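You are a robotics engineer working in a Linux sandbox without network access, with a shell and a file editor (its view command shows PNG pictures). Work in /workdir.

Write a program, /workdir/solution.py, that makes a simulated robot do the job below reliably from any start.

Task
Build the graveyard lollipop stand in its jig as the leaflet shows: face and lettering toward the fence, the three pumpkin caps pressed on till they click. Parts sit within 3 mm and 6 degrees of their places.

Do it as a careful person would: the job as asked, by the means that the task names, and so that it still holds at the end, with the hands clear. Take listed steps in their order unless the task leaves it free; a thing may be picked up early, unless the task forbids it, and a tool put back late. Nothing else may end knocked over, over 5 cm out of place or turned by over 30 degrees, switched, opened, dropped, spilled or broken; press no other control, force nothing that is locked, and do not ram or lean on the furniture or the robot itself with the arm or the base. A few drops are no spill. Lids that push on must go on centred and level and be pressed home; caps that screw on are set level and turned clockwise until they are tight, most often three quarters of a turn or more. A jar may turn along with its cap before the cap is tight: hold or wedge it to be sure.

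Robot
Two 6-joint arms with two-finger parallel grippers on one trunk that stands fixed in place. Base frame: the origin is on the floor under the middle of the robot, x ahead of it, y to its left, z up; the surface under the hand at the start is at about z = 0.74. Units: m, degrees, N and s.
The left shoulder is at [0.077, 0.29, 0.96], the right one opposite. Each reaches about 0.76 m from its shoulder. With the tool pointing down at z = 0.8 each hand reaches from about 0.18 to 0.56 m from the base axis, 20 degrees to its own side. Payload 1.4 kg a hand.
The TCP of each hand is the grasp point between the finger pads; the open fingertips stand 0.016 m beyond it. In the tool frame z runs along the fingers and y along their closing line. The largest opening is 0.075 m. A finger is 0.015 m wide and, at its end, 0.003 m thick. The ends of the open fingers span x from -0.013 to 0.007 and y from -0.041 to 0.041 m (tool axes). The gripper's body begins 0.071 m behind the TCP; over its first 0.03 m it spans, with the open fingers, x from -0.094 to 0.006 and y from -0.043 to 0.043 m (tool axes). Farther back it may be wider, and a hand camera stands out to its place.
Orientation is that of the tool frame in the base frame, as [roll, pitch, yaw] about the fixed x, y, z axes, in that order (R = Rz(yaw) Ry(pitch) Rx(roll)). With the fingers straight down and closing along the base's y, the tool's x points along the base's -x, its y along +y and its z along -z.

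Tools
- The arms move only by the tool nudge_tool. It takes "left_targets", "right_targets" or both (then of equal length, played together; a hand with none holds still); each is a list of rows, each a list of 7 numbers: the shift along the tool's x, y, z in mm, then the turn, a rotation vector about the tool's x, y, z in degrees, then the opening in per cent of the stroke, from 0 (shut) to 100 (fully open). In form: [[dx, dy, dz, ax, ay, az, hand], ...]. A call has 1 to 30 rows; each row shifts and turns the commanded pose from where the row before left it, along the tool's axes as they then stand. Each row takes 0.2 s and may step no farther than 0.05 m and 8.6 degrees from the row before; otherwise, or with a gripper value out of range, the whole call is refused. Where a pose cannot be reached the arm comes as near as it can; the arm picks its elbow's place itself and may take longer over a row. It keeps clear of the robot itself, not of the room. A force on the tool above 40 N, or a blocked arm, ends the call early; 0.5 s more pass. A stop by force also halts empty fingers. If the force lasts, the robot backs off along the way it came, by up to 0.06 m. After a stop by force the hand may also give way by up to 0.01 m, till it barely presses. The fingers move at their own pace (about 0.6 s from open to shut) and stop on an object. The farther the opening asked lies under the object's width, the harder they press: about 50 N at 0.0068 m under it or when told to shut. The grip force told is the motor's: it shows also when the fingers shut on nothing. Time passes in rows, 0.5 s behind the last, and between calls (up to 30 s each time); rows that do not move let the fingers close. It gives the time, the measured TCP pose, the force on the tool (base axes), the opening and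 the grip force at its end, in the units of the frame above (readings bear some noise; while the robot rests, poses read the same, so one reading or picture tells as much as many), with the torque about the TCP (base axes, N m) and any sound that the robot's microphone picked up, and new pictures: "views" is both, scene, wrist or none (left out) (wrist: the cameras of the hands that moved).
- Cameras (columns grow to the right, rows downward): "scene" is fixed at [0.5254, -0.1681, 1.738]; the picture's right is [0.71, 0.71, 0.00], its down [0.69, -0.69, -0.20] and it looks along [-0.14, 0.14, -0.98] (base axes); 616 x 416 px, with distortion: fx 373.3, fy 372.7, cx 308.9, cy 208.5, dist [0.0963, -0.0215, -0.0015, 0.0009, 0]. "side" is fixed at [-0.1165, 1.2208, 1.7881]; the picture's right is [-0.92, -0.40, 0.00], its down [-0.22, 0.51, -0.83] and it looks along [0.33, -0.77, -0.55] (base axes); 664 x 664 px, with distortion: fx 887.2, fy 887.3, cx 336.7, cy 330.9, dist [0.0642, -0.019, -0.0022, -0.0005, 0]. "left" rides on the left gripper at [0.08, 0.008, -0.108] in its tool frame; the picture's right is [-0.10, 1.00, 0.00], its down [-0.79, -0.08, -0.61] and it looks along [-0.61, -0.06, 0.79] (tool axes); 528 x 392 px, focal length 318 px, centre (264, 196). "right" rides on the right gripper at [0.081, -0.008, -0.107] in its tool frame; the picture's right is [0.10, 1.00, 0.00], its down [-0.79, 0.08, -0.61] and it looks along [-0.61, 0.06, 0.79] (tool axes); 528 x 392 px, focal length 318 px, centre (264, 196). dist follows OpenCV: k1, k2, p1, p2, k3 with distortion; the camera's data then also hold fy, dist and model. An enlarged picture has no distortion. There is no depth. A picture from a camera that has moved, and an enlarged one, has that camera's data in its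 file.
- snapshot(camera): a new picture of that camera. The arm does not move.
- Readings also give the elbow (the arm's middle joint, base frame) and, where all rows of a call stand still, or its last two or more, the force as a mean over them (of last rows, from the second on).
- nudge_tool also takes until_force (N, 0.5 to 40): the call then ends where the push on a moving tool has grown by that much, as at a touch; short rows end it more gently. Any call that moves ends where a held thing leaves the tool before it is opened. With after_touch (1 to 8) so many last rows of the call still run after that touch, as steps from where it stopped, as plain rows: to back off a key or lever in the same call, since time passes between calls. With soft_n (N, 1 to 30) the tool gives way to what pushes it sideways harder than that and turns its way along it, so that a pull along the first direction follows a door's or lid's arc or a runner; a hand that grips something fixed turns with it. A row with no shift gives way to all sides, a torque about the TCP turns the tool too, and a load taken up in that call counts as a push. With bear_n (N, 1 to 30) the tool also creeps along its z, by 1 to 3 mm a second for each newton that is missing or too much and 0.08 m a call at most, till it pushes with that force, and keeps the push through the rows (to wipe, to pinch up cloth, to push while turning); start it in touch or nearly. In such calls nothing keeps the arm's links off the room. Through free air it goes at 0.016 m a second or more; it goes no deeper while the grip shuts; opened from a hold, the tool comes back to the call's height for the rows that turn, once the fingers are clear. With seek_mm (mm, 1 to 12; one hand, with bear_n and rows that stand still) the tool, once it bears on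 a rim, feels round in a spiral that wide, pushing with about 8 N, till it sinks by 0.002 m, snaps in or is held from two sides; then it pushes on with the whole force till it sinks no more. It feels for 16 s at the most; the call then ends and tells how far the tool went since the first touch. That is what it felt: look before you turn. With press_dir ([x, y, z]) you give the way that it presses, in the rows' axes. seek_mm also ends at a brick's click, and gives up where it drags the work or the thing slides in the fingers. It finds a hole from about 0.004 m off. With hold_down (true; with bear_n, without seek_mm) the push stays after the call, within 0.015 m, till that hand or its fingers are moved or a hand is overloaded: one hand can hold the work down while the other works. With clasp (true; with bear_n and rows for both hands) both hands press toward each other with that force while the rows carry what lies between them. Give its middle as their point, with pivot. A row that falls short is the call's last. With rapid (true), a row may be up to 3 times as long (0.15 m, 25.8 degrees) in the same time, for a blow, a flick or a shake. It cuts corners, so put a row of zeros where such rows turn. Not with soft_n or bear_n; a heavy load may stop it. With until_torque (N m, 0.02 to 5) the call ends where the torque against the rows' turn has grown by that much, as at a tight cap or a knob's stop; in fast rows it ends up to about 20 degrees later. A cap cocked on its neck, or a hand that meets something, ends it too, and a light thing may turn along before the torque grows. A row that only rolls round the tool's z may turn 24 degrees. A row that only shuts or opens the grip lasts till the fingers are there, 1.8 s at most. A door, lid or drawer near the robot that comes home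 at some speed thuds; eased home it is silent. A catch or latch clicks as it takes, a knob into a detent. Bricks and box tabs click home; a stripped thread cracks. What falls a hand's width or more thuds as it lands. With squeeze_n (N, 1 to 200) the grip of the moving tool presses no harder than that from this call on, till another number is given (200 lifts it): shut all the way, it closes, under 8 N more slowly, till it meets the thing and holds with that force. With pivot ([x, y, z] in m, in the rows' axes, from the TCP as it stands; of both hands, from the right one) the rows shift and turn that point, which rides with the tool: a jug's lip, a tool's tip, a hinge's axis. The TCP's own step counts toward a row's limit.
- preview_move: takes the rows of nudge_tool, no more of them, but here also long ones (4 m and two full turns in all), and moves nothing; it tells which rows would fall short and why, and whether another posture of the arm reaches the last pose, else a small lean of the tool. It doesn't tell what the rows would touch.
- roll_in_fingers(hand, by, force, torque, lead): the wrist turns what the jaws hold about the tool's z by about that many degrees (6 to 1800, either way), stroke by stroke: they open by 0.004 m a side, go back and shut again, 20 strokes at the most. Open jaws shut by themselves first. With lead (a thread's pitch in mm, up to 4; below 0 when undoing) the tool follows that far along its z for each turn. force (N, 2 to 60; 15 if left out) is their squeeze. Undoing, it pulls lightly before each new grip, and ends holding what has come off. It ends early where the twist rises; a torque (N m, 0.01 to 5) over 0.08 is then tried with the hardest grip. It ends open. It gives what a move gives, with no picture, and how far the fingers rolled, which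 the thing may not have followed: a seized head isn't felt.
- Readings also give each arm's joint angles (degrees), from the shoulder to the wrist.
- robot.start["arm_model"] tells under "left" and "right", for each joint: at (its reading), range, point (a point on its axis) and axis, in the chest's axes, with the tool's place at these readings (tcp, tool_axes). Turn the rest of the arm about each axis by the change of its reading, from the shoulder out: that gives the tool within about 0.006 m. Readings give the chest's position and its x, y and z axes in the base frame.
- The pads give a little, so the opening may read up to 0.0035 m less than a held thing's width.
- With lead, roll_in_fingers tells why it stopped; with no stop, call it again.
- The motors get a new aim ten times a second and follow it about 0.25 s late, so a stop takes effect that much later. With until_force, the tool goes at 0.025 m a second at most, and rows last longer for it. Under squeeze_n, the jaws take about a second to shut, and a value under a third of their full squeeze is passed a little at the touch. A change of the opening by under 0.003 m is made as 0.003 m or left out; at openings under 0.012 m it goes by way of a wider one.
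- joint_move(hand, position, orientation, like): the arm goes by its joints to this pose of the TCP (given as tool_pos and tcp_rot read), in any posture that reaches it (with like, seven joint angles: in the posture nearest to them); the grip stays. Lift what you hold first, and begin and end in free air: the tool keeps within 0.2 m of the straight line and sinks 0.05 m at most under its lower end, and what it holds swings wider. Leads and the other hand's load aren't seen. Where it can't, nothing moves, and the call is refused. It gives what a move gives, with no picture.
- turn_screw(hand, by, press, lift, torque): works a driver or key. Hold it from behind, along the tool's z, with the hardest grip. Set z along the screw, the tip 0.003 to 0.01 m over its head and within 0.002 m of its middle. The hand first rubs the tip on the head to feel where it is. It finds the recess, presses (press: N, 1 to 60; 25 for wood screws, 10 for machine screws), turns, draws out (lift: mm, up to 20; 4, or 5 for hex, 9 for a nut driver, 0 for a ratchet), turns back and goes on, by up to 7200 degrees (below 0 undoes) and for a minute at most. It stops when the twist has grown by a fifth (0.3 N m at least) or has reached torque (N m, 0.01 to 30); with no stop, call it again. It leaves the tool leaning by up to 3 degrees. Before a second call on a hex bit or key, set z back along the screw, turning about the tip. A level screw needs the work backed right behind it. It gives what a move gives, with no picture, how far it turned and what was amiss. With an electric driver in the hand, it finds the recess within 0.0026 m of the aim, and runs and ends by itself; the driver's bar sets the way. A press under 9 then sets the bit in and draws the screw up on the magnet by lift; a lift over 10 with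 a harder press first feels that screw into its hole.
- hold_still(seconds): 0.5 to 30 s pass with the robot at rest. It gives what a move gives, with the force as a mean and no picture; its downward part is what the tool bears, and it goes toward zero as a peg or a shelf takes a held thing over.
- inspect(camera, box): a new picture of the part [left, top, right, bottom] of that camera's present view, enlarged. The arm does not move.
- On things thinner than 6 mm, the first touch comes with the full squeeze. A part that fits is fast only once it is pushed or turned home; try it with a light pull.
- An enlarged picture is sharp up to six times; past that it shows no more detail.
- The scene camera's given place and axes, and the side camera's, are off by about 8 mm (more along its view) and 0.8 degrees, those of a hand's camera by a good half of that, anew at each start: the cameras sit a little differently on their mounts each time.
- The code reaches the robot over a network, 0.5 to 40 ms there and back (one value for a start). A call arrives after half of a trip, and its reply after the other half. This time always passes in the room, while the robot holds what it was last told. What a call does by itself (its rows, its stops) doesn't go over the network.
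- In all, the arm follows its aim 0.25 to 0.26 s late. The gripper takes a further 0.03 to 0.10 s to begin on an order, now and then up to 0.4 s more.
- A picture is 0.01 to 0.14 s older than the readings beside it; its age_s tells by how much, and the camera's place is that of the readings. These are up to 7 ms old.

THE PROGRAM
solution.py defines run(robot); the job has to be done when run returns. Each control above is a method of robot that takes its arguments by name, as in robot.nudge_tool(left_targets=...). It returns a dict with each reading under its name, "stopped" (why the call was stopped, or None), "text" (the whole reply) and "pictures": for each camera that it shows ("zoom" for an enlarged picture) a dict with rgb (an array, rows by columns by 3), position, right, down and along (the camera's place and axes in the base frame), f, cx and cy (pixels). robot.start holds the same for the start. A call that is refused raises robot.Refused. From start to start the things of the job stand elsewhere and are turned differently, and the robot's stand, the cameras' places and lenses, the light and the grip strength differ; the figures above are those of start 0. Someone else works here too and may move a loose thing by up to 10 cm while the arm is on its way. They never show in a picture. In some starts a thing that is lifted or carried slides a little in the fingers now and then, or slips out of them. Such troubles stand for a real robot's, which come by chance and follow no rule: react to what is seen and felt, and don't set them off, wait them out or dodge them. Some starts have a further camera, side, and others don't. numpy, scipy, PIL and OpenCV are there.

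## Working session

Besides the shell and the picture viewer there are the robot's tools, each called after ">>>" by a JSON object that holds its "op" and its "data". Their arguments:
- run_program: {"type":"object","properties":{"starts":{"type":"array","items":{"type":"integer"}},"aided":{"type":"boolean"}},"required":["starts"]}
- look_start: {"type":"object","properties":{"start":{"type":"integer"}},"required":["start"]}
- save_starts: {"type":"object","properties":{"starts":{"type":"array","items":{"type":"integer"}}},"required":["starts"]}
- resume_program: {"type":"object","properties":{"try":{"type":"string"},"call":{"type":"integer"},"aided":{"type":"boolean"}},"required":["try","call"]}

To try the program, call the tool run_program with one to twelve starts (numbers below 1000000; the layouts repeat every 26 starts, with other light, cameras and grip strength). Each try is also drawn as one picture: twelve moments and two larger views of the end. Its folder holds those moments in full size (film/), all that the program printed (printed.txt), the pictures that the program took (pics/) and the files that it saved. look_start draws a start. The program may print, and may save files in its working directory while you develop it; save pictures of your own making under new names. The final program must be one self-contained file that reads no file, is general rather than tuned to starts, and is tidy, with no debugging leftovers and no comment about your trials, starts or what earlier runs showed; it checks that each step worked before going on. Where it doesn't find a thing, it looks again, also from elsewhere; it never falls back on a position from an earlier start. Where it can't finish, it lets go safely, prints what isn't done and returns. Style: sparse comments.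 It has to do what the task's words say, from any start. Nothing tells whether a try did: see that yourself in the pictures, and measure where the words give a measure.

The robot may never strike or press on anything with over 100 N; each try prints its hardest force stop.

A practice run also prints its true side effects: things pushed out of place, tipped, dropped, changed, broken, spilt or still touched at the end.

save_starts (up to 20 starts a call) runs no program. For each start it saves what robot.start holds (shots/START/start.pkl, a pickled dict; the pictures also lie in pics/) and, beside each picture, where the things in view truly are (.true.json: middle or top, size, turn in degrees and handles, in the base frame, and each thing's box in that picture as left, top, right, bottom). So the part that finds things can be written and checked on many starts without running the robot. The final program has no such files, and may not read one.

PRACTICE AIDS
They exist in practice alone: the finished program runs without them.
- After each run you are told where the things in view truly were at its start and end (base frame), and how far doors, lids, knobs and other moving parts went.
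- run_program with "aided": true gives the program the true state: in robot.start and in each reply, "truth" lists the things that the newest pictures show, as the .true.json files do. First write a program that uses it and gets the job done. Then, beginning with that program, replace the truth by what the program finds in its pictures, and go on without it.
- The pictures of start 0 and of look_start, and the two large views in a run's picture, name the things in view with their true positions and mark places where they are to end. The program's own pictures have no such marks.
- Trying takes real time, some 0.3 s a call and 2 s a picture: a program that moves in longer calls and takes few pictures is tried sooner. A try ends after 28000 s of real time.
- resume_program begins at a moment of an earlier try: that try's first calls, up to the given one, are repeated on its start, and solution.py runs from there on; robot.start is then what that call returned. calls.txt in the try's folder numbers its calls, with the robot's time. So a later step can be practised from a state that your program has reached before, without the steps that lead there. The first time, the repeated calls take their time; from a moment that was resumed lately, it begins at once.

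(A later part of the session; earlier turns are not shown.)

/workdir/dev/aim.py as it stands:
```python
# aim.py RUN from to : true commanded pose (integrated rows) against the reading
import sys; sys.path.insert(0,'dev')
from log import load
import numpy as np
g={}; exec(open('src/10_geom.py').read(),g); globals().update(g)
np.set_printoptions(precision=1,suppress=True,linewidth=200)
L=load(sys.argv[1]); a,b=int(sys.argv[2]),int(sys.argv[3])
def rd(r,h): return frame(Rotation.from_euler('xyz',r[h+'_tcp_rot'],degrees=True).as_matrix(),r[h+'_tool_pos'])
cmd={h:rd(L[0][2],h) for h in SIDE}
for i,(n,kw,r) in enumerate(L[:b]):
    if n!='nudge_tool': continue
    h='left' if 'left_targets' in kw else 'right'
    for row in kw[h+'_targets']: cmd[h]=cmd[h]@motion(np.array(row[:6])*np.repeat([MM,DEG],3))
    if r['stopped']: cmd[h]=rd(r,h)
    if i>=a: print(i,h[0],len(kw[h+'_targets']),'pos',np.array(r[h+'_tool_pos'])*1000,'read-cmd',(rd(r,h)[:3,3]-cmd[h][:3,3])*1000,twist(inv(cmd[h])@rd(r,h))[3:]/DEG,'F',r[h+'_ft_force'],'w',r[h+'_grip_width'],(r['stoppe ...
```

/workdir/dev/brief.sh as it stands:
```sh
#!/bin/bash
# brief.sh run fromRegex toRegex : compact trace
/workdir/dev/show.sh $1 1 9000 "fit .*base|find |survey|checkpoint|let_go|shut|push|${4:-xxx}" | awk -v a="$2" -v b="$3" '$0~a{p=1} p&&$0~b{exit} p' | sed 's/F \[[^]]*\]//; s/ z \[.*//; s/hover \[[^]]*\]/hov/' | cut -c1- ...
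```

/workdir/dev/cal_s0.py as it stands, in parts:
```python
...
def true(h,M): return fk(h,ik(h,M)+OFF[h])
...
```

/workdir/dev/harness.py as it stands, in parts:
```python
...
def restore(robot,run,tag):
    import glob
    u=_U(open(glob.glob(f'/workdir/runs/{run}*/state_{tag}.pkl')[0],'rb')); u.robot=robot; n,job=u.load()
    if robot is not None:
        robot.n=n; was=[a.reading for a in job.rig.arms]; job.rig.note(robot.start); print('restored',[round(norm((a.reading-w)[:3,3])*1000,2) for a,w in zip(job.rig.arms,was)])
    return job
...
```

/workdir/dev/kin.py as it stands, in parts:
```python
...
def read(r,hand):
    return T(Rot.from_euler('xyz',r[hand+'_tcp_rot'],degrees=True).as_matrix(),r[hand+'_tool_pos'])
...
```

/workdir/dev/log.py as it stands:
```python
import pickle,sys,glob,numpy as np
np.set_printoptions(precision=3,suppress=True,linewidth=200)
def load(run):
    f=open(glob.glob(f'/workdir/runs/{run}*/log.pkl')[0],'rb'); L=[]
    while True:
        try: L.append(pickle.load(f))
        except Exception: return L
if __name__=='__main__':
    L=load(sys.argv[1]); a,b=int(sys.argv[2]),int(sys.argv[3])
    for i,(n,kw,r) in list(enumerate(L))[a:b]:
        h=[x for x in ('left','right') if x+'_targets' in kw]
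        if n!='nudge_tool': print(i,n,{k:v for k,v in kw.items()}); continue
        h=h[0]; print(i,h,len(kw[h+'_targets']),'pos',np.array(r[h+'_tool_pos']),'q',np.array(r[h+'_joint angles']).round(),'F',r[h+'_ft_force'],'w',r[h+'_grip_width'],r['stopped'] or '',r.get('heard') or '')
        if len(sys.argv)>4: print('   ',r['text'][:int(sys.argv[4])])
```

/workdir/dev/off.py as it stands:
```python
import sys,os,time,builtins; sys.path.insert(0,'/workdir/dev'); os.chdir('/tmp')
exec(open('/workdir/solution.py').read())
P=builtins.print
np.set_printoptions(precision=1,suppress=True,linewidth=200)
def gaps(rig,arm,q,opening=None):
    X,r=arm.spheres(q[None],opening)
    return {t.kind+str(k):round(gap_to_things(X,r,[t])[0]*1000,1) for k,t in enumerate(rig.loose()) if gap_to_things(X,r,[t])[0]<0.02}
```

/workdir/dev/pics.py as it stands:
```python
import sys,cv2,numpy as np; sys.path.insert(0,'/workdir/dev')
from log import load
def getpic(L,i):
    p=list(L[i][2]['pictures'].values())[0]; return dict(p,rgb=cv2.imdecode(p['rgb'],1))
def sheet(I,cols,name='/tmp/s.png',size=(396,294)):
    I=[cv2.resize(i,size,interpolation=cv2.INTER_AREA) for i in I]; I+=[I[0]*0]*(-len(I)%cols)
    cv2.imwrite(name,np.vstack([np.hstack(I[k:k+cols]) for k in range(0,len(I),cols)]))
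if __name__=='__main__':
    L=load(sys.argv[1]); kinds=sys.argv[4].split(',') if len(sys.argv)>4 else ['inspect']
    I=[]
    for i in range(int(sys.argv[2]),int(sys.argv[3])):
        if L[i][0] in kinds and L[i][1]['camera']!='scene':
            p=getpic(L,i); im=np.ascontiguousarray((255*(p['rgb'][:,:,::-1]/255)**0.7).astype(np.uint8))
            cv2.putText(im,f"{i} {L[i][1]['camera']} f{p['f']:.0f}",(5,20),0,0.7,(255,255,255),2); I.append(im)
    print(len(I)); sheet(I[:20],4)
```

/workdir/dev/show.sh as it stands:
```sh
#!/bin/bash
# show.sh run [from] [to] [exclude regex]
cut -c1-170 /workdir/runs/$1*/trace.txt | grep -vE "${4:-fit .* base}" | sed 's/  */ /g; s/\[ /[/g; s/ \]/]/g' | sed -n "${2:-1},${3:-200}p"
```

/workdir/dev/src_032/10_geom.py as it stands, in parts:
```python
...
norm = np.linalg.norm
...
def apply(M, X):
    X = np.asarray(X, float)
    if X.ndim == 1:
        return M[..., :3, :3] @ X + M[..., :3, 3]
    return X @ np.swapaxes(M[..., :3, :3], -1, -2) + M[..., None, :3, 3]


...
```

```bash
cd /workdir; sed -i "s#{run}\*/log.pkl#{run}/log.pkl#" dev/log.py; sed -i 's#runs/\$1\*/trace#runs/$1/trace#' dev/show.sh; sed -i 's#{run}\*/state_#{run}/state_#' dev/harness.py; grep -n '\*/' dev/*.py dev/*.sh | head; python3 dev/aim.py 032_start3 728 812 | cut -c1-130
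```

```text
dev/c3.py:3:for d in sorted(glob.glob('/workdir/runs/*/state_w.pkl')):
dev/c31.py:3:for f in sorted(glob.glob('runs/027_start0/trace.txt')+glob.glob('runs/030*/trace.txt')):
dev/c32.py:3:for f in sorted(glob.glob('runs/030*/edges.pkl')):
dev/c4.py:5:for d in sorted(glob.glob('/workdir/runs/*/state_w.pkl')):
dev/edges.py:5:        f=open(_g.glob(f'/workdir/runs/{r}*/edges.pkl')[0],'rb')
dev/solution_027.py:2594:    u=_U(open(glob.glob(f'/workdir/runs/{run}*/state_{tag}.pkl')[0],'rb')); u.robot=robot; n,job=u.load()
dev/solution_030.py:2644:    u=_U(open(glob.glob(f'/workdir/runs/{run}*/state_{tag}.pkl')[0],'rb')); u.robot=robot; n,job=u.load()
dev/solution_032.py:2763:    u=_U(open(glob.glob(f'/workdir/runs/{run}*/state_{tag}.pkl')[0],'rb')); u.robot=robot; n,job=u.load()
dev/brief.sh:3:/workdir/dev/show.sh $1 1 9000 "fit .*base|find |survey|checkpoint|let_go|shut|push|${4:-xxx}" | awk -v a="$2" -v b="$3" '$0~a{p=1} p&&$0~b{exit} p' | sed 's/F \[[^]]*\]//; s/ z \[.*//; s/hover \[[^]]*\]/hov/' | cut -c1-100 | awk '/ fit /{printf "%s:%s%s ",$2,substr($3,1,2),substr($5,2,3); next} {print}'
dev/show.sh:3:cut -c1-170 /workdir/runs/$1/trace.txt | grep -vE "${4:-fit .* base}" | sed 's/  */ /g; s/\[ /[/g; s/ \]/]/g' | sed -n "${2:-1},${3:-200}p"
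728 l 9 pos [455.4  66.  881.8] read-cmd [-1.4  0.4 -0.3] [ 0.3 -0.4  0.2] F [-1.6, 0.0, -0.8] w 0.0027  
729 l 3 pos [455.1  66.1 881.9] read-cmd [-1.7  0.5 -0.2] [ 0.3 -0.3  0.2] F [-0.8, -1.1, 0.2] w 0.0138  
730 l 16 pos [463.   99.1 911.8] read-cmd [-2.2  0.3  1.1] [ 0.4 -0.3 -0. ] F [-0.5, 0.0, -0.9] w 0.0138  
731 r 30 pos [629.8 -29.9 946.1] read-cmd [ 0.8  0.4 -1.7] [-0.2  0.1  0. ] F [1.5, 0.4, 0.1] w 0.0257  
732 r 19 pos [602.6 -55.6 870.3] read-cmd [-0.5  0.5 -5.7] [-0.5 -0.1 -0. ] F [-1.6, 0.0, -0.4] w 0.0257  
733 l 3 pos [463.1  99.2 911.8] read-cmd [-2.1  0.4  1.1] [ 0.3 -0.2 -0.2] F [-1.7, 0.0, 0.0] w 0.075  
734 l 27 pos [514.4  85.5 903.5] read-cmd [-1.4  0.1 -2.2] [-0.2 -0.2 -0.5] F [-0.7, 0.4, 0.0] w 0.075  
741 r 13 pos [602.5 -52.5 861.5] read-cmd [-0.8  0.4 -6.4] [-0.4  0.   0.2] F [1.5, 0.2, 0.0] w 0.0257  
742 r 12 pos [603.8 -51.6 865. ] read-cmd [ 0.2  1.2 -3.6] [-0.2 -0.2  0.1] F [-0.4, 0.3, 0.2] w 0.0257  
743 r 12 pos [603.1 -51.9 860. ] read-cmd [ 0.5  1.7 -5.8] [-0.3 -0.   0.1] F [1.3, 0.4, -0.2] w 0.0257  
750 r 12 pos [599.5 -54.5 860.8] read-cmd [-0.9 -0.2 -8.4] [-0.7  0.1  0.3] F [0.5, 1.0, 0.0] w 0.0257  
751 r 12 pos [601.8 -52.  867.6] read-cmd [-0.1  0.5 -4.3] [-0.3 -0.2  0.1] F [0.1, 0.0, -1.0] w 0.0257  
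752 r 12 pos [600.1 -52.4 860.8] read-cmd [-1.   0.7 -6.9] [-0.5  0.   0.2] F [5.1, 2.2, -0.6] w 0.0257  
759 r 11 pos [605.6 -51.2 859.5] read-cmd [2.9 1.5 1.4] [ 0.6 -0.2  0.1] F [1.2, 0.8, 1.0] w 0.0257  
760 r 30 pos [599.7 -54.8 859.8] read-cmd [-0.   0.2 -1.9] [-0.   0.1 -0. ] F [-6.2, -2.5, -0.6] w 0.0255  
761 r 30 pos [601.3 -52.8 863.8] read-cmd [ 0.5  0.6 -0.8] [ 0.2 -0.2  0.3] F [-1.1, -0.3, 0.9] w 0.0255  
762 r 7 pos [600.3 -52.8 856.5] read-cmd [-2.1  0.  -5.4] [-1.   0.2  0.4] F [0.5, 0.9, -0.2] w 0.0255  
763 r 9 pos [601.2 -52.7 852.3] read-cmd [-1.7 -0.1 -2.5] [-0.5  0.1  0.3] F [0.3, -0.9, 0.0] w 0.0255  
764 r 7 pos [601.4 -52.8 843.5] read-cmd [-1.7 -0.3 -6.8] [-0.6  0.3  0.5] F [1.2, 1.5, -0.3] w 0.0255  
765 r 10 pos [602.1 -52.4 840.6] read-cmd [-1.2 -0.1 -1.3] [-0.5  0.1  0.2] F [-1.5, -1.0, 0.2] w 0.0255  
766 r 7 pos [601.1 -53.2 837.8] read-cmd [12.7  4.9 14.5] [ 3.3 -1.1 -0.1] F [-1.2, -0.4, 1.7] w 0.0255  
767 r 8 pos [601.7 -52.9 840.3] read-cmd [-1.6  0.2 -7.3] [-0.7  0.1  0.4] F [0.2, 0.5, -1.0] w 0.0255  
774 r 11 pos [600.7 -53.6 841.3] read-cmd [-2.2  0.2 -3.9] [-0.8 -0.1  0.2] F [-1.5, -0.4, -0.6] w 0.0255  
781 r 10 pos [600.2 -53.5 841.4] read-cmd [-1.6  0.5 -5. ] [-0.5  0.2  0.3] F [0.2, 0.6, 0.9] w 0.0255  
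788 r 10 pos [599.7 -54.7 843.8] read-cmd [-2.5 -0.7 -2.9] [-0.9 -0.2  0.3] F [-0.2, -0.4, 0.4] w 0.0255  
795 r 11 pos [599.7 -56.1 846.4] read-cmd [-1.4 -0.6 -2.1] [-0.5 -0.1  0.3] F [-2.1, -0.7, 0.8] w 0.0255  
796 r 9 pos [599.8 -55.8 848.1] read-cmd [-0.8  0.4 -5.4] [-0.4 -0.1  0.3] F [0.9, 0.3, -0.5] w 0.0255  
797 r 4 pos [599.8 -55.5 849. ] read-cmd [-0.8  0.7 -4.5] [-0.2 -0.1  0.3] F [1.2, 0.9, 0.2] w 0.0255  
798 r 3 pos [600.2 -55.8 847.9] read-cmd [-0.4  0.4 -5.6] [-0.3 -0.1  0.3] F [-0.3, 0.4, -0.7] w 0.029  
800 r 3 pos [599.1 -55.8 846.5] read-cmd [-1.5  0.4 -7. ] [-0.4  0.1  0.3] F [0.3, 1.3, 0.3] w 0.036  
801 r 8 pos [602.  -55.5 854.9] read-cmd [ 0.4  1.  -0.6] [ 0.2 -0.2  0.2] F [-0.5, -0.9, 0.8] w 0.036  
802 r 15 pos [588.3 -61.8 886.7] read-cmd [ 0.   0.6 -4.6] [-0.4 -0.1  0.2] F [0.7, -0.7, 1.0] w 0.036  
809 l 30 pos [ 193.7  299.5 1029.9] read-cmd [-3.  -1.1 -1.6] [ 0.1 -0.2 -0.5] F [0.2, -0.8, -0.8] w 0.075  
810 r 30 pos [ 198.3 -297.7 1020.2] read-cmd [ 0.2  1.5 -1.4] [0.1 0.4 0.4] F [0.7, 0.3, 1.2] w 0.036  
811 r 5 pos [ 196.9 -297.6 1020.6] read-cmd [-0.4  2.1 -2.5] [-0.1  0.3  0.1] F [-0.7, -1.3, -1.2] w 0.036  
```

```bash
cd /workdir; ls dev; diff <(sed -n '1,$p' runs/031_start0/solution.py) dev/solution_030.py | grep '^<' | tail -70 | cut -c1-190; grep -h "EXP\|trial" runs/031_start*/trace.txt | head -5
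```

```text
aid.py
aim.py
body.py
brief.sh
c1.py
c10.py
c11.py
c12.py
c13.py
c14.py
c15.py
c16.py
c17.py
c18.py
c19.py
c2.py
c20.py
c21.py
c22.py
c23.py
c24.py
c25.py
c26.py
c27.py
c28.py
c29.py
c3.py
c30.py
c31.py
c32.py
c33.py
c4.py
c5.py
c6.py
c7.py
c8.py
c9.py
cal0.py
cal1.py
cal2.py
cal_s0.py
e10.py
e11.py
e12.py
e13.py
e5.py
e6.py
e7.py
e8.py
e9.py
edges.py
exp1.py
exp2.py
exp3.py
exp4.py
exp5.py
harness.py
holders_0.pkl
holders_1.pkl
holders_10.pkl
holders_11.pkl
holders_13.pkl
holders_14.pkl
holders_2.pkl
holders_3.pkl
holders_4.pkl
holders_5.pkl
holders_6.pkl
holders_7.pkl
holders_8.pkl
kin.py
lag.py
layouts.pkl
leans.py
lib.py
log.py
mini.py
mont.py
off.py
pics.py
rect.py
rel.py
rep.py
resume.py
resume.txt
shorts.py
show.sh
sight_030_start2.pkl
sight_030_start4.pkl
sightings.pkl
solution_027.py
solution_030.py
solution_032.py
src_030
src_032
sub.py
sv.py
t1.py
t10.py
t11.py
t12.py
t13.py
t14.py
t15.py
t16.py
t17.py
t2.py
t3.py
t4.py
t5.py
t6.py
t7.py
t8.py
t9.py
trace.py
<         foot = apply(goal @ shift(z=step.rise + HOVER), foot)
<         lenses = [tools[0] @ arm.lens] + [watcher.pose @ watcher.lens] * anew
<         self.watch(watcher, np.vstack([X, foot]), (0.18, 0.32), [lens[:3, 3] - X.mean(0) for lens in lenses], [arm.held], 40,
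<             self.attend(arm, step, goal(), radius > 1.5)
<     def near_place(self, step):
<         return bool(step.part) and not step.part.lost and self.offset(step)[0] < 0.008
< 
<         fitted = [step.part for step in self.steps if self.near_place(step)]
<         self.survey.update(self.survey.view(), [part for part in self.unused() if part not in fitted])
<         if step.kind == 'cap':
<             return step.clicked and distance < (2.7 if step.reseats < 2 else 4.6) * MM
<         return distance < (2.7 if step.reseats < 4 else 4.6) * MM and turned < 5.8
<         return self.fit(part, self.seated(part), self.stereo(step, surround(part, 0.006))) and self.sits(step)
<         part, step.clicked = step.part, False
<             views = self.examine(step.part, self.near_place(step))
<     def mend(self):
<         """Sets right the finished parts that have shifted, unless they carry others by now."""
<         for step in self.review():
<             step.reseats = min(step.reseats, 2)
<             step.done = self.attempt(self.confirm, step, 1)
<             if not step.done and not any(later.done and step in later.on for later in self.steps):
<                 step.done = self.attempt(self.build, step, 8)
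<                 self.empty_hands()
< 
<             if step.kind in ('ghost', 'rail'):
<                 self.mend()
<             step.done = all(under.done for under in step.on) and self.attempt(self.build, step, 14)
<         self.mend()
<             print(f'      fit {_nfit[0]} {kind[0]} sup {s.support:.2f}/{s.weakest:.2f} n {s.points} z {s.z.round(1)} sd {s.guess.spread(s.pose[:3,3])*1000:.2f}')
< 
< def _lean(s,arm,step):
<     part=step.part
<     held,arm.held=arm.held,None
<     fit=s.fit(part,s.seated(part),s.stereo(step,surround(part,0.004)))
<     arm.held=held
<     M=inv(step.goal(s.rig.base.pose))@part.pose
<     return f'({M[0,2]*57.3:.1f},{M[1,2]*57.3:.1f})'+('' if fit else '?')
< _release=Job.release
< def _rel(s,arm,step):
<     rig,part=s.rig,step.part
<     print('EXP',step.kind,'closing',arm.pose[:3,1].round(2),'along',arm.pose[:3,2].round(2),'span',arm.span)
<     for trial in range(8):
<         v=(trial+len(step.kind))%4
<         s.plumb(arm,step)
<         M=inv(step.goal(rig.base.pose))@part.pose
<         out=f' V{v} pre({M[0,2]*57.3:.1f},{M[1,2]*57.3:.1f}) z{M[2,3]*1000:.1f} w{arm.width*1000:.1f} '
<         out+=_lean(s,arm,step)
<         w=arm.width; arm.held=None
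<         if v==2: rig.line(arm,shift(z=-0.001)@arm.pose,tremble=0.5,fade=0.4)
<         if v==3: rig.line(arm,shift(z=0.001)@arm.pose,tremble=0.5,fade=0.4)
<         if v:
<             rig.set_opening(arm,w+0.0032); rig.robot.hold_still(seconds=2)
<             out+=f' cage w{arm.width*1000:.1f} '+_lean(s,arm,step)
<         rig.set_opening(arm,arm.span+0.010); rig.robot.hold_still(seconds=1)
<         out+=' open '+_lean(s,arm,step)
<         rig.robot.hold_still(seconds=15)
<         out+=' later '+_lean(s,arm,step)
<         print(out)
<         rig.set_opening(arm,0,squeeze_n=15); rig.wait()
<         arm.held,arm.grip=part,inv(arm.pose)@part.pose
<     _release(s,arm,step)
< Job.release=_rel
< def _work2(s):
<     checkpoint(s,'w')
<     for step in s.steps[2:5]:
<         s.begin(step); step.reseats=4
<         step.done=s.attempt(s.build,step,4); s.empty_hands()
< Job.work=_work2
< CAP=2600
<             if s.n>CAP: raise SystemError('call cap')
EXP yellow closing [0.01 1.   0.  ] along [ 0.94 -0.   -0.34] span 0.026000000000000002
EXP purple closing [-0.45 -0.8  -0.39] along [ 0.86 -0.26 -0.44] span 0.026000000000000002
EXP yellow closing [-0.91 -0.02 -0.42] along [ 0.27 -0.78 -0.56] span 0.026000000000000002
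EXP purple closing [-1.    0.01  0.  ] along [ 0.01  0.94 -0.33] span 0.026000000000000002
EXP red closing [0. 1. 0.] along [ 0.94 -0.   -0.34] span 0.026000000000000002
```

```bash
cd /workdir; grep -h "^EXP\|^ V" runs/031_start*/trace.txt | cut -c1-130 | head -60
```

```text
EXP yellow closing [0.01 1.   0.  ] along [ 0.94 -0.   -0.34] span 0.026000000000000002
 V2 pre(0.2,0.1) z1.5 w25.5 (0.3,0.0) cage w28.5 (1.4,0.9) open (1.2,1.0) later (1.6,1.2)
 V3 pre(0.1,0.3) z-0.0 w25.3 (0.3,0.3) cage w29.3 (3.4,1.5) open (3.5,1.5) later (3.5,1.5)
 V0 pre(0.4,0.1) z1.7 w25.3 (0.3,0.0) open (-3.5,-3.3) later (-3.6,-3.5)
 V1 pre(0.5,1.4) z-5.9 w25.3 (0.6,0.5) cage w28.3 (1.2,1.3) open (1.3,1.2) later (1.2,1.1)
 V2 pre(0.3,0.2) z0.2 w25.3 (0.2,0.3) cage w28.3 (3.4,0.4) open (3.5,0.3) later (3.5,0.3)
 V3 pre(0.1,-0.3) z1.0 w25.3 (0.0,-0.2) cage w28.3 (3.2,0.2) open (3.4,0.2) later (3.4,0.2)
 V0 pre(-0.1,-0.2) z0.7 w25.3 (-0.1,-0.3) open (1.8,3.0) later (1.9,3.0)
 V1 pre(0.4,0.0) z1.9 w24.7 (0.5,-0.1) cage w27.7 (3.4,0.3) open (3.8,0.5) later (6.9,0.5)
EXP purple closing [-0.45 -0.8  -0.39] along [ 0.86 -0.26 -0.44] span 0.026000000000000002
 V2 pre(-1.1,0.1) z1.0 w26.4 (-1.3,0.2) cage w29.5 (0.2,-2.1) open (0.8,-3.5) later (1.0,-3.6)
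 V3 pre(-0.1,0.0) z0.2 w24.3 (0.0,-0.1) cage w27.4 (-3.1,1.7) open (-3.2,1.7) later (-3.2,1.7)
 V0 pre(-0.2,0.0) z0.1 w26.0 (-0.3,0.0) open (-3.0,0.1) later (-3.2,0.1)
 V1 pre(-0.0,-0.0) z0.4 w26.2 (-0.0,-0.1) cage w29.3 (-2.9,1.1) open (-3.2,1.1) later (-3.3,1.1)
 V2 pre(-1.5,0.1) z1.6 w26.2 (-0.9,0.1) cage w30.2 (-0.9,-0.0) open (-0.8,0.1) later (-0.7,0.1)
 V3 pre(-1.4,-0.1) z1.8 w26.2 (-1.8,-0.2) cage w29.3 (-2.0,-0.3) open (-2.1,-0.2) later (-2.1,-0.3)
 V0 pre(-1.3,-0.2) z4.4 w26.2 (-1.4,-0.2) open (-0.5,3.1) later (-0.4,3.1)
 V1 pre(-0.3,0.5) z0.6 w25.8 (-0.7,1.0) cage w28.3 (2.7,0.3) open (2.7,0.3)? later (2.7,0.3)?
EXP yellow closing [-0.91 -0.02 -0.42] along [ 0.27 -0.78 -0.56] span 0.026000000000000002
 V2 pre(0.2,0.2) z2.2 w26.4 (0.1,0.6) cage w29.1 (1.3,-2.4) open (1.4,-2.3) later (1.4,-2.3)
EXP purple closing [-1.    0.01  0.  ] along [ 0.01  0.94 -0.33] span 0.026000000000000002
 V2 pre(0.1,-0.4) z0.5 w25.1 (0.3,-0.2) cage w28.2 (0.1,0.0) open (-2.5,-0.3) later (-2.7,-0.3)
 V3 pre(0.3,-1.1) z0.2 w25.4 (0.3,-0.1) cage w29.1 (2.8,3.6) open (3.6,3.6) later (3.6,3.6)
 V0 pre(-0.4,-0.6) z3.5 w25.4 (-0.3,-0.0) open (-4.7,-3.4) later (-4.0,-3.6)
 V1 pre(-0.7,-0.6) z-3.9 w24.2 (0.1,-1.4) cage w27.9 (-0.8,-4.0) open (-0.7,-3.8) later (-0.8,-3.8)
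EXP red closing [0. 1. 0.] along [ 0.94 -0.   -0.34] span 0.026000000000000002
 V3 pre(0.5,-0.2) z0.3 w24.8 (0.4,-0.2) cage w27.9 (0.5,-0.1) open (0.5,-0.0) later (0.5,-0.0)
 V0 pre(0.5,-0.2) z1.1 w24.8 (0.5,-0.2) open (1.3,-0.3) later (1.4,-0.4)
 V1 pre(0.1,0.1) z0.7 w24.5 (0.0,0.1) cage w27.6 (0.2,-0.4) open (0.2,-0.4) later (0.1,-0.4)
 V2 pre(0.0,0.0) z1.9 w24.5 (-0.1,-0.0) cage w28.5 (-3.6,0.1) open (-5.3,3.1) later (-5.4,3.0)
 V3 pre(-0.3,0.5) z-3.8 w24.8 (-1.6,3.7) cage w27.9 (2.9,1.3) open (1.4,4.7) later (3.4,1.3)
 V0 pre(0.5,0.1) z1.4 w24.5 (0.2,0.1) open (0.4,3.6) later (0.4,3.6)
 V1 pre(0.5,-0.1) z0.6 w24.5 (0.7,-0.2) cage w27.6 (3.9,0.7) open (3.9,0.8) later (3.9,0.8)
 V2 pre(0.2,0.0) z2.2 w23.9 (-0.1,0.1) cage w27.6 (1.9,1.7) open (1.8,1.5) later (1.8,1.5)?
EXP yellow closing [ 0.26  0.97 -0.  ] along [ 0.91 -0.24 -0.34] span 0.026000000000000002
 V2 pre(-0.3,0.4) z1.7 w24.8 (-0.3,0.3) cage w27.9 (1.1,-0.9) open (1.2,-0.9) later (1.2,-0.9)
 V3 pre(-0.1,0.6) z2.0 w24.6 (0.0,0.6) cage w28.1 (3.6,0.8) open (3.8,0.8) later (3.8,0.8)
 V0 pre(-0.4,0.2) z4.4 w24.6 (0.2,0.1) open (-3.6,-1.7) later (-3.7,-1.5)
 V1 pre(-0.3,0.5) z2.6 w24.5 (-0.3,0.3) cage w28.1 (1.5,-0.7) open (1.6,-0.5) later (1.6,-0.3)
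EXP red closing [ 0.  1. -0.] along [ 0.94 -0.   -0.34] span 0.026000000000000002
 V3 pre(-0.0,0.3) z0.2 w24.6 (-0.0,0.3) cage w27.7 (0.9,0.9) open (1.2,0.8) later (1.3,0.8)
 V0 pre(-0.1,0.1) z0.2 w24.6 (0.3,-0.1) open (-3.5,0.4) later (-3.7,0.4)
 V1 pre(-0.2,0.0) z0.6 w24.6 (0.1,-0.1) cage w27.6 (0.6,-0.8) open (0.9,-0.7) later (1.0,-1.0)
 V2 pre(-0.3,0.2) z0.3 w24.4 (-0.1,0.5) cage w27.2 (2.9,1.4) open (3.4,1.4) later (3.5,1.4)
 V3 pre(0.3,-0.5) z2.6 w22.4 (0.5,-0.5) cage w26.3 (3.0,-0.4) open (3.4,-0.6) later (3.5,-0.6)
EXP yellow closing [-0.    1.    0.01] along [ 0.95  0.01 -0.33] span 0.026000000000000002
 V2 pre(-0.3,-0.2) z0.2 w25.6 (-0.1,-0.2) cage w28.4 (-0.4,0.6) open (-0.3,0.6) later (-0.4,0.6)
 V3 pre(-0.2,-0.2) z0.2 w25.4 (-0.7,-0.3) cage w29.0 (3.4,-0.1) open (3.5,-0.1) later (3.5,-0.1)
 V0 pre(-0.0,-0.2) z0.3 w25.4 (-1.3,-0.1) open (-1.5,-0.4) later (-1.5,-0.4)
 V1 pre(0.2,-0.2) z2.3 w25.4 (-0.7,-0.3) cage w28.4 (3.4,0.6) open (3.4,0.6) later (3.4,0.5)
 V2 pre(-0.3,-0.3) z0.2 w24.8 (-1.7,-0.2) cage w28.8 (-3.6,-0.4) open (-3.7,-0.3) later (-3.7,-0.3)
 V3 pre(-0.2,-0.4) z2.0 w24.8 (-0.6,-0.5) cage w27.9 (-1.9,-0.7) open (-1.9,-0.6) later (-1.9,-0.6)
 V0 pre(-0.4,-0.5) z1.1 w24.8 (-0.9,-0.6) open (-3.7,-3.7) later (-3.7,-3.7)
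 V1 pre(-0.1,-0.7) z0.9 w24.8 (-0.6,-0.8) cage w27.7 (-3.7,-1.7) open (-3.6,-1.5) later (-4.0,-1.8)
EXP purple closing [ 0.    1.   -0.01] along [ 0.94 -0.   -0.33] span 0.026000000000000002
 V2 pre(-0.0,0.2) z0.2 w24.8 (-0.2,0.2) cage w27.7 (0.3,-0.2) open (0.2,-0.3) later (0.1,-0.3)
 V3 pre(0.2,0.1) z-1.8 w24.8 (0.1,0.0) cage w27.7 (-1.1,-0.4) open (-0.9,-0.2) later (-1.0,-0.2)
 V0 pre(0.4,0.1) z-2.7 w24.8 (0.4,0.0) open (3.0,3.5) later (3.2,3.5)
 V1 pre(-0.2,-0.3) z-2.2 w24.7 (-0.4,-0.4) cage w27.5 (2.7,-0.8) open (3.0,-0.8) later (3.0,-0.9)
 V2 pre(0.3,0.3) z-5.1 w24.5 (-0.2,0.5) cage w27.5 (-0.8,-0.4) open (0.5,3.2) later (0.6,3.3)
```

```bash
cd /workdir; cat > dev/moved.py <<'E'
import sys,glob,re,json,os,pickle
import numpy as np
exec(open('dev/rep.py').read())
NAME={'pegged':'pegged','forked':'forked','round':'round','cross':'cross','pointed':'pointed','ghost':'ghost','post':'post','rail':'rail','yellow':'yellow','purple':'purple','red':'red ball','cap':'cap'}
for d in sorted(sum([glob.glob(f'runs/{a}*') for a in sys.argv[1:]],[])):
    run=os.path.basename(d); lay=int(run.split('start')[1])%26
    if not os.path.exists(f'shots/{lay}') or not os.path.exists(d+'/state_w.pkl'): continue
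    T={}
    for f in glob.glob(f'shots/{lay}/pics/*.true.json'):
        for t in json.load(open(f))['things']: T[t['name'],tuple(t['centre'])]=t
    try: job=restore(None,run,'w')
    except Exception as e: P(run,e); continue
    out=[]
    for p in job.survey.parts:
        if p.lost: out.append(p.kind+' lost'); continue
        c=apply(p.pose,p.shape.middle); ds=[norm(c-np.array(k[1])) for k in T if NAME[p.kind] in k[0]]
        if not ds or min(ds)>0.008: out.append(f'{p.kind} {min(ds,default=9)*1000:.0f}')
    P(run,out)
E
python3 dev/moved.py 030 031 032 2>&1 | tail -20
```

```text
(no output)
```

```bash
cd /workdir; cat dev/rep.py; cat build.sh; cat /tmp/smoke.py | head -30
```

```text
exec(open('/workdir/dev/off.py').read())
from log import load
from pics import getpic, sheet
_quiet[0]=1
def sync(job,L,i):
    """readings as of call i"""
    j=i
    while 'left_tool_pos' not in L[j][2]: j-=1
    job.rig.note(L[j][2])
def views_at(job,L,i,zoom=True):
    """snapshot i and the inspect that follows"""
    assert L[i][0]=='snapshot',L[i][0]
    sync(job,L,i); arm=[a for a in job.rig.arms if a.hand==L[i][1]['camera']][0]
    v=View(getpic(L,i),job.rig.eye(arm)); V=[v]
    if zoom and L[i+1][0]=='inspect': V.append(View(getpic(L,i+1),v.eye))
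    return arm,V
def snaps(L,a,b): return [i for i in range(a,min(b,len(L))) if L[i][0]=='snapshot' and L[i][1]['camera']!='scene']
def show_fit(fit,views=None,crop=True):
    shape,V,bl=fit.seen; I=[]
    for v in views or V:
        pose=fit.seen_by(v); uv=v.project(apply(pose,np.vstack(shape.corners))); c=(uv.max(0)+uv.min(0))/2; h=max((uv.max(0)-uv.min(0))/(1.33,1))*0.65+4
        k=392/(2*h); M=np.array([[k,0,264-k*(c[0]-.5)],[0,k,196-k*(c[1]-.5)]])
        im=cv2.warpAffine(np.ascontiguousarray((255*(v.raw[:,:,::-1]/255)**0.7).astype(np.uint8)),M,(528,392),flags=cv2.INTER_CUBIC)
        o=Outline(shape,pose,v,bl,200)
        for p,kk in zip(o.uv,o.kind):
            p=M@np.r_[p-.5,1]; cv2.circle(im,(int(p[0]*16),int(p[1]*16)),16,[(255,255,0),(255,0,255),(0,255,255)][kk],-1,cv2.LINE_AA,4)
        I.append(im)
    return I
#!/bin/bash
# build.sh [dev files...]: concatenates the sources (and dev files) into solution.py
cd /workdir; cat src/[0-9]*.py "$@" > solution.py; python3 -m py_compile solution.py && wc -l solution.py
exec(open('/workdir/dev/rep.py').read())
print('ok')
```

```bash
cd /workdir; cat dev/off.py; sed -i "s#glob.glob(f'runs/{a}#glob.glob(f'/workdir/runs/{a}#; s#f'shots/#f'/workdir/shots/#g" dev/moved.py; python3 dev/moved.py 030 031 032 2>&1 | tail -20
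```

```text
import sys,os,time,builtins; sys.path.insert(0,'/workdir/dev'); os.chdir('/tmp')
exec(open('/workdir/solution.py').read())
P=builtins.print
np.set_printoptions(precision=1,suppress=True,linewidth=200)
def gaps(rig,arm,q,opening=None):
    X,r=arm.spheres(q[None],opening)
    return {t.kind+str(k):round(gap_to_things(X,r,[t])[0]*1000,1) for k,t in enumerate(rig.loose()) if gap_to_things(X,r,[t])[0]<0.02}
030_start1 []
030_start2 ['pegged 12', 'forked 12', 'yellow 12', 'purple 12', 'red 11', 'ghost 11', 'round 9', 'pointed 10', 'cross 10', 'post 11', 'post 12', 'post 11', 'rail 12', 'cap 12', 'cap 12', 'cap 12']
030_start4 ['pegged 13', 'forked 14', 'purple 15', 'red 8', 'ghost 11', 'round 11', 'pointed 10', 'cross 13', 'post 9', 'post 14', 'rail 10', 'cap 12', 'cap 10', 'cap 10']
030_start6 []
030_start7 []
030_start8 []
031_start0 []
031_start2 []
031_start4 []
031_start7 []
032_start11 ['red 14']
032_start13 []
032_start14 []
032_start27 []
032_start28 []
032_start3 ['pegged 58', 'forked 50', 'yellow 270', 'purple 501', 'red 142', 'ghost 64', 'round 77', 'pointed 73', 'cross 70', 'post 69', 'post 157', 'post 113', 'rail 37', 'cap 29', 'cap 30', 'cap 40']
032_start30 []
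032_start33 []
```

```bash
cd /workdir; grep -h -v "^ " runs/03[02]*/trace.txt | sed 's/[0-9]\+/N/g' | cut -c1-100 | sort | uniq -c | sort -rn | head -40; grep -c "find " runs/03[02]*/trace.txt
```

```text
     14 cap: the cap is not where it was
     14 calls N real N in calls N
     13 rail: no way to take the rail
     11 post: no way to take the post
     10 red: the red is not to be made out in the hand
      9 The stand is built.
      6 cap: the cap does not go in
      5 cap: the cap is not where it seemed to be
      4 post: no proper hold of the post
      3 cap: the cap is nowhere to be seen
      3 cap: the cap is not to be made out in the hand
      3 cap: the arm fell short
      2 red: the place of the red is out of reach
      2 red: out of reach
      2 purple: the place of the purple is out of reach
      2 purple: no way to take the purple
      2 cap: the left arm was stopped: stopped in row N (left hand): the held thing left the tool; the comma
      2 Not done: cap, cap
      1 yellow: the right arm was stopped: stopped in row N (right hand): the held thing left the tool; the 
      1 round: no proper hold of the round
      1 red: the red is nowhere to be seen
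      1 red: the red is not where it seemed to be
      1 red: the arm fell short
      1 rail: the right arm was stopped: stopped in row N (right hand): the held thing left the tool; the co
      1 purple: the right arm was stopped: stopped in row N (right hand): the held thing left the tool; the 
      1 purple: the arm fell short
      1 post: the post is not where it seemed to be
      1 pointed: no free way for the arm
      1 cap: the right arm was stopped: stopped in row N (right hand): the held thing left the tool; the com
      1 cap: the right arm was stopped: stopped in row N (right hand): the force on the tool passed its limi
      1 cap: the left arm was stopped: stopped in row N (left hand): the force on the tool passed its limit 
      1 Not done: red, ghost, round, pointed, cross, post, post, post, rail, cap, cap, cap
      1 Not done: rail, cap, cap, cap
      1 Not done: cap
runs/030_start1/trace.txt:38
runs/030_start2/trace.txt:45
runs/030_start4/trace.txt:95
runs/030_start6/trace.txt:10
runs/030_start7/trace.txt:12
runs/030_start8/trace.txt:11
runs/032_start11/trace.txt:11
runs/032_start13/trace.txt:10
runs/032_start14/trace.txt:11
runs/032_start27/trace.txt:10
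runs/032_start28/trace.txt:12
runs/032_start3/trace.txt:31
runs/032_start30/trace.txt:13
runs/032_start33/trace.txt:11
```

```bash
cd /workdir; for r in 030_start7 030_start8 032_start11 032_start30 032_start33; do echo $r; grep -n "find \|STEP" runs/$r/trace.txt | sed 's/np.float64//; s/array//; s/  */ /g' | awk '/STEP/{s=$0; next} {n++; split($0,a," "); if(n<=10) f[a[3]]=f[a[3]] " " $0; else print s, "|", $0, "  WAS", substr(f[a[3]],1,150)}'; done
```

```text
030_start7
190: STEP 3 purple | 209: find post ((0.46), ([ 79., 227., -20.]), 90)   WAS  5: find post ((0.82), ([138., 123., -3.]), 0) 6: find post ((0.64), ([ 49., 267., -3.]), 0) 7: find post ((0.63), ([-192., 209., -3.]), 0)
296: STEP 4 red | 552: find red ((0.99), ([-107., 46., -15.]), 83)   WAS  4: find red ((1.11), ([-194., 96., -15.]), 83)
030_start8
647: STEP 15 cap | 649: find cap ((0.86), ([-57., 308., 1.]), 0)   WAS  8: find cap ((0.88), ([-122., 309., 1.]), 0) 9: find cap ((0.87), ([ 8., 309., 1.]), 0) 10: find cap ((0.88), ([-122., 308., 1.]), 0)
032_start11
381: STEP 10 post | 383: find rail ((0.99), ([-125., -4., -12.]), 1)   WAS  1: find rail ((0.98), ([-139., -1., -12.]), 2)
032_start30
 | 49: find post ((0.55), ([130., 165., -20.]), 90)   WAS  5: find post ((0.88), ([-181., -28., -3.]), 0) 6: find post ((0.88), ([-232., 30., -3.]), 0) 7: find post ((0.76), ([135., 99., -3.]), 0)
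 | 66: find post ((0.54), ([138., 155., -20.]), 90)   WAS  5: find post ((0.88), ([-181., -28., -3.]), 0) 6: find post ((0.88), ([-232., 30., -3.]), 0) 7: find post ((0.76), ([135., 99., -3.]), 0)
210: STEP 3 purple | 212: find purple ((0.96), ([-264., 313., -15.]), 83)   WAS  3: find purple ((0.99), ([185., 243., -15.]), 83)
032_start33
128: STEP 3 purple | 148: find post ((0.58), ([ 79., 231., -20.]), 90)   WAS  6: find post ((0.82), ([138., 124., -3.]), 0) 7: find post ((0.7), ([-192., 209., -3.]), 0) 8: find post ((0.69), ([ 49., 267., -3.]), 0)
```

```bash
cd /workdir; dev/brief.sh 032_start33 "STEP 2" "STEP 4" | cut -c1-130 | head -24; head -12 runs/032_start33/trace.txt | sed 's/np.float64//; s/array//; s/  */ /g'; echo; dev/brief.sh 032_start11 "STEP 9" "STEP 10" | cut -c1-130;  head -12 runs/032_start11/trace.txt | sed 's/np.float64//; s/array//; s/  */ /g'; ls runs/032_start33/survey*| head -8
```

```text
 STEP 2 yellow
 [276] examine yellow [104. 199. -14.] tilt 83
64:ye.91 65:ye.91 66:ye.35 67:ye.33 68:ye.38  result 88.5 [-26.8 47.4 -4.2] lean 50.4 26.3 yaw 26
 [287] pick left yellow w4 play 14 tilt 37 at [-3. 0. 43.]
69:ye.94 70:ye.93 71:ye.90  [305] hand_over to right w26 tilt 60 at [-1. -4. 88.] gap 18.1
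72:ye.93 73:ye.95 74:ye.94  [328] insert right tilt 60 at [-1. -4. 87.]
77:ye.95  hov [-0.2 2.6 32. 0.8 0.6 -0.2]  w 24.9 
80:ye.95  hov [-0.2 0. 24.4 -0.1 -0.1 -0.2]  w 24.9 
 lower 15.4 [0.6 0.3 14.1 -0. 0.2 -0.3]  w 24.9 
 lower 5.1 [-0.3 0.3 6.2 -0. 0.1 -0.1]  w 24.9 
 lower -2.8 [0. -0.3 0.2 -0.3 0.2 -0.1]  w 24.9 
83:ye.95  plumb [-0.1 0.2 0.2] [0.5 0.4 0.2 -0.4 -0.3 134.7]  w 24.9 
86:ye.94  result 2.1 [0.4 0.4 0.4] lean -2.8 -0.5 yaw 134
 STEP 3 purple
 [379] examine purple [74. 255. -15.] tilt 83
88:pu.97 89:pu.97 90:pu.40 91:pu.30 92:pu.39  result 213.9 [103. 223.7 -3.8] lean -50.4 -26.5 yaw -142
 stretched 0.2
 [389] pick left purple w26 play 30 tilt 38 at [0. -3. 90.]
93:pu.77 94:pu.92  [401] present left
95:pu.87  [410] set_down left
 down 0 [-1. -0.5 -0.9 -0.1 0.3 -0.2]  w 25.3 
 [427] examine purple [-256. -47. -15.] tilt 83
97:pu.90 98:pu.90 99:pu.90 100:pu.27 101:pu.28  result 364.0 [-352.1 -198.4 -5.4] lean 29.5 48.6 yaw 82
 [436] pick left purple w26 play 14 tilt 33 at [0. 0. 90.]
 fit 2 base sup 0.44/0.44 n 149 z [ 0.5 -0.1 -0.1 0. -0. -0. ] sd 11.15
 find rail ((0.73), ([-127., 2., -12.]), 1)
 find yellow ((0.94), ([104., 199., -14.]), 83)
 find purple ((1.01), ([ 74., 255., -15.]), 83)
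 find red ((1.03), ([-194., 96., -15.]), 83)
 find post ((0.82), ([138., 124., -3.]), 0)
 find post ((0.7), ([-192., 209., -3.]), 0)
 find post ((0.69), ([ 49., 267., -3.]), 0)
 find cap ((0.89), ([-57., 310., 1.]), 0)
 find cap ((0.87), ([-122., 310., 1.]), 0)
 find cap ((0.83), ([ 8., 310., 1.]), 0)
 [93] survey lost: []

 STEP 9 post
 [1005] examine post [-186. 108. -3.] tilt 0
224:po.93 225:po.93 226:po.35 227:po.34 228:po.26  result 251.8 [-134. 212.8 -13.2] lean 0.1 0.0 yaw 0
 [1014] pick right post w15 play 14 tilt 50 at [0. 0. 17.]
229:po.89 230:po.92  [1029] insert right tilt 50 at [0. 0. 17.]
233:po.87  hov [-1.3 -0.7 29.4 -0.9 0.5 0.7]  w 13.5 
236:po.87  hov [-0. -0.4 17.8 -0.2 -0.1 -0.]  w 13.5 
 lower 8.8 [0.2 -0. 9.2 -0. -0.1 -0.1]  w 13.5 
 lower 0.2 [0. -0.2 0.7 0. -0.1 -0.1]  w 13.5 
239:po.93  result 0.2 [0.2 -0. -0.] lean -0.0 0.1 yaw -105
 find rail ((0.98), ([-139., -1., -12.]), 2)
 find yellow ((1.01), ([-329., 223., -15.]), 83)
 find purple ((0.98), ([-119., 161., -15.]), 83)
 find red ((0.79), ([136., 134., -15.]), 83)
 find post ((0.85), ([-186., 108., -3.]), 0)
 find post ((0.73), ([108., 231., -3.]), 0)
 find post ((0.69), ([131., 164., -3.]), 0)
 find cap ((0.94), ([-122., 309., 1.]), 0)
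 find cap ((0.9), ([-57., 309., 1.]), 0)
 find cap ((0.88), ([ 8., 310., 1.]), 0)
 [94] survey lost: []
 checkpoint w call 94
runs/032_start33/survey_0093.jpg
runs/032_start33/survey_0099.jpg
runs/032_start33/survey_0167.jpg
runs/032_start33/survey_0276.jpg
runs/032_start33/survey_0379.jpg
runs/032_start33/survey_0427.jpg
runs/032_start33/survey_0506.jpg
runs/032_start33/survey_0572.jpg
```

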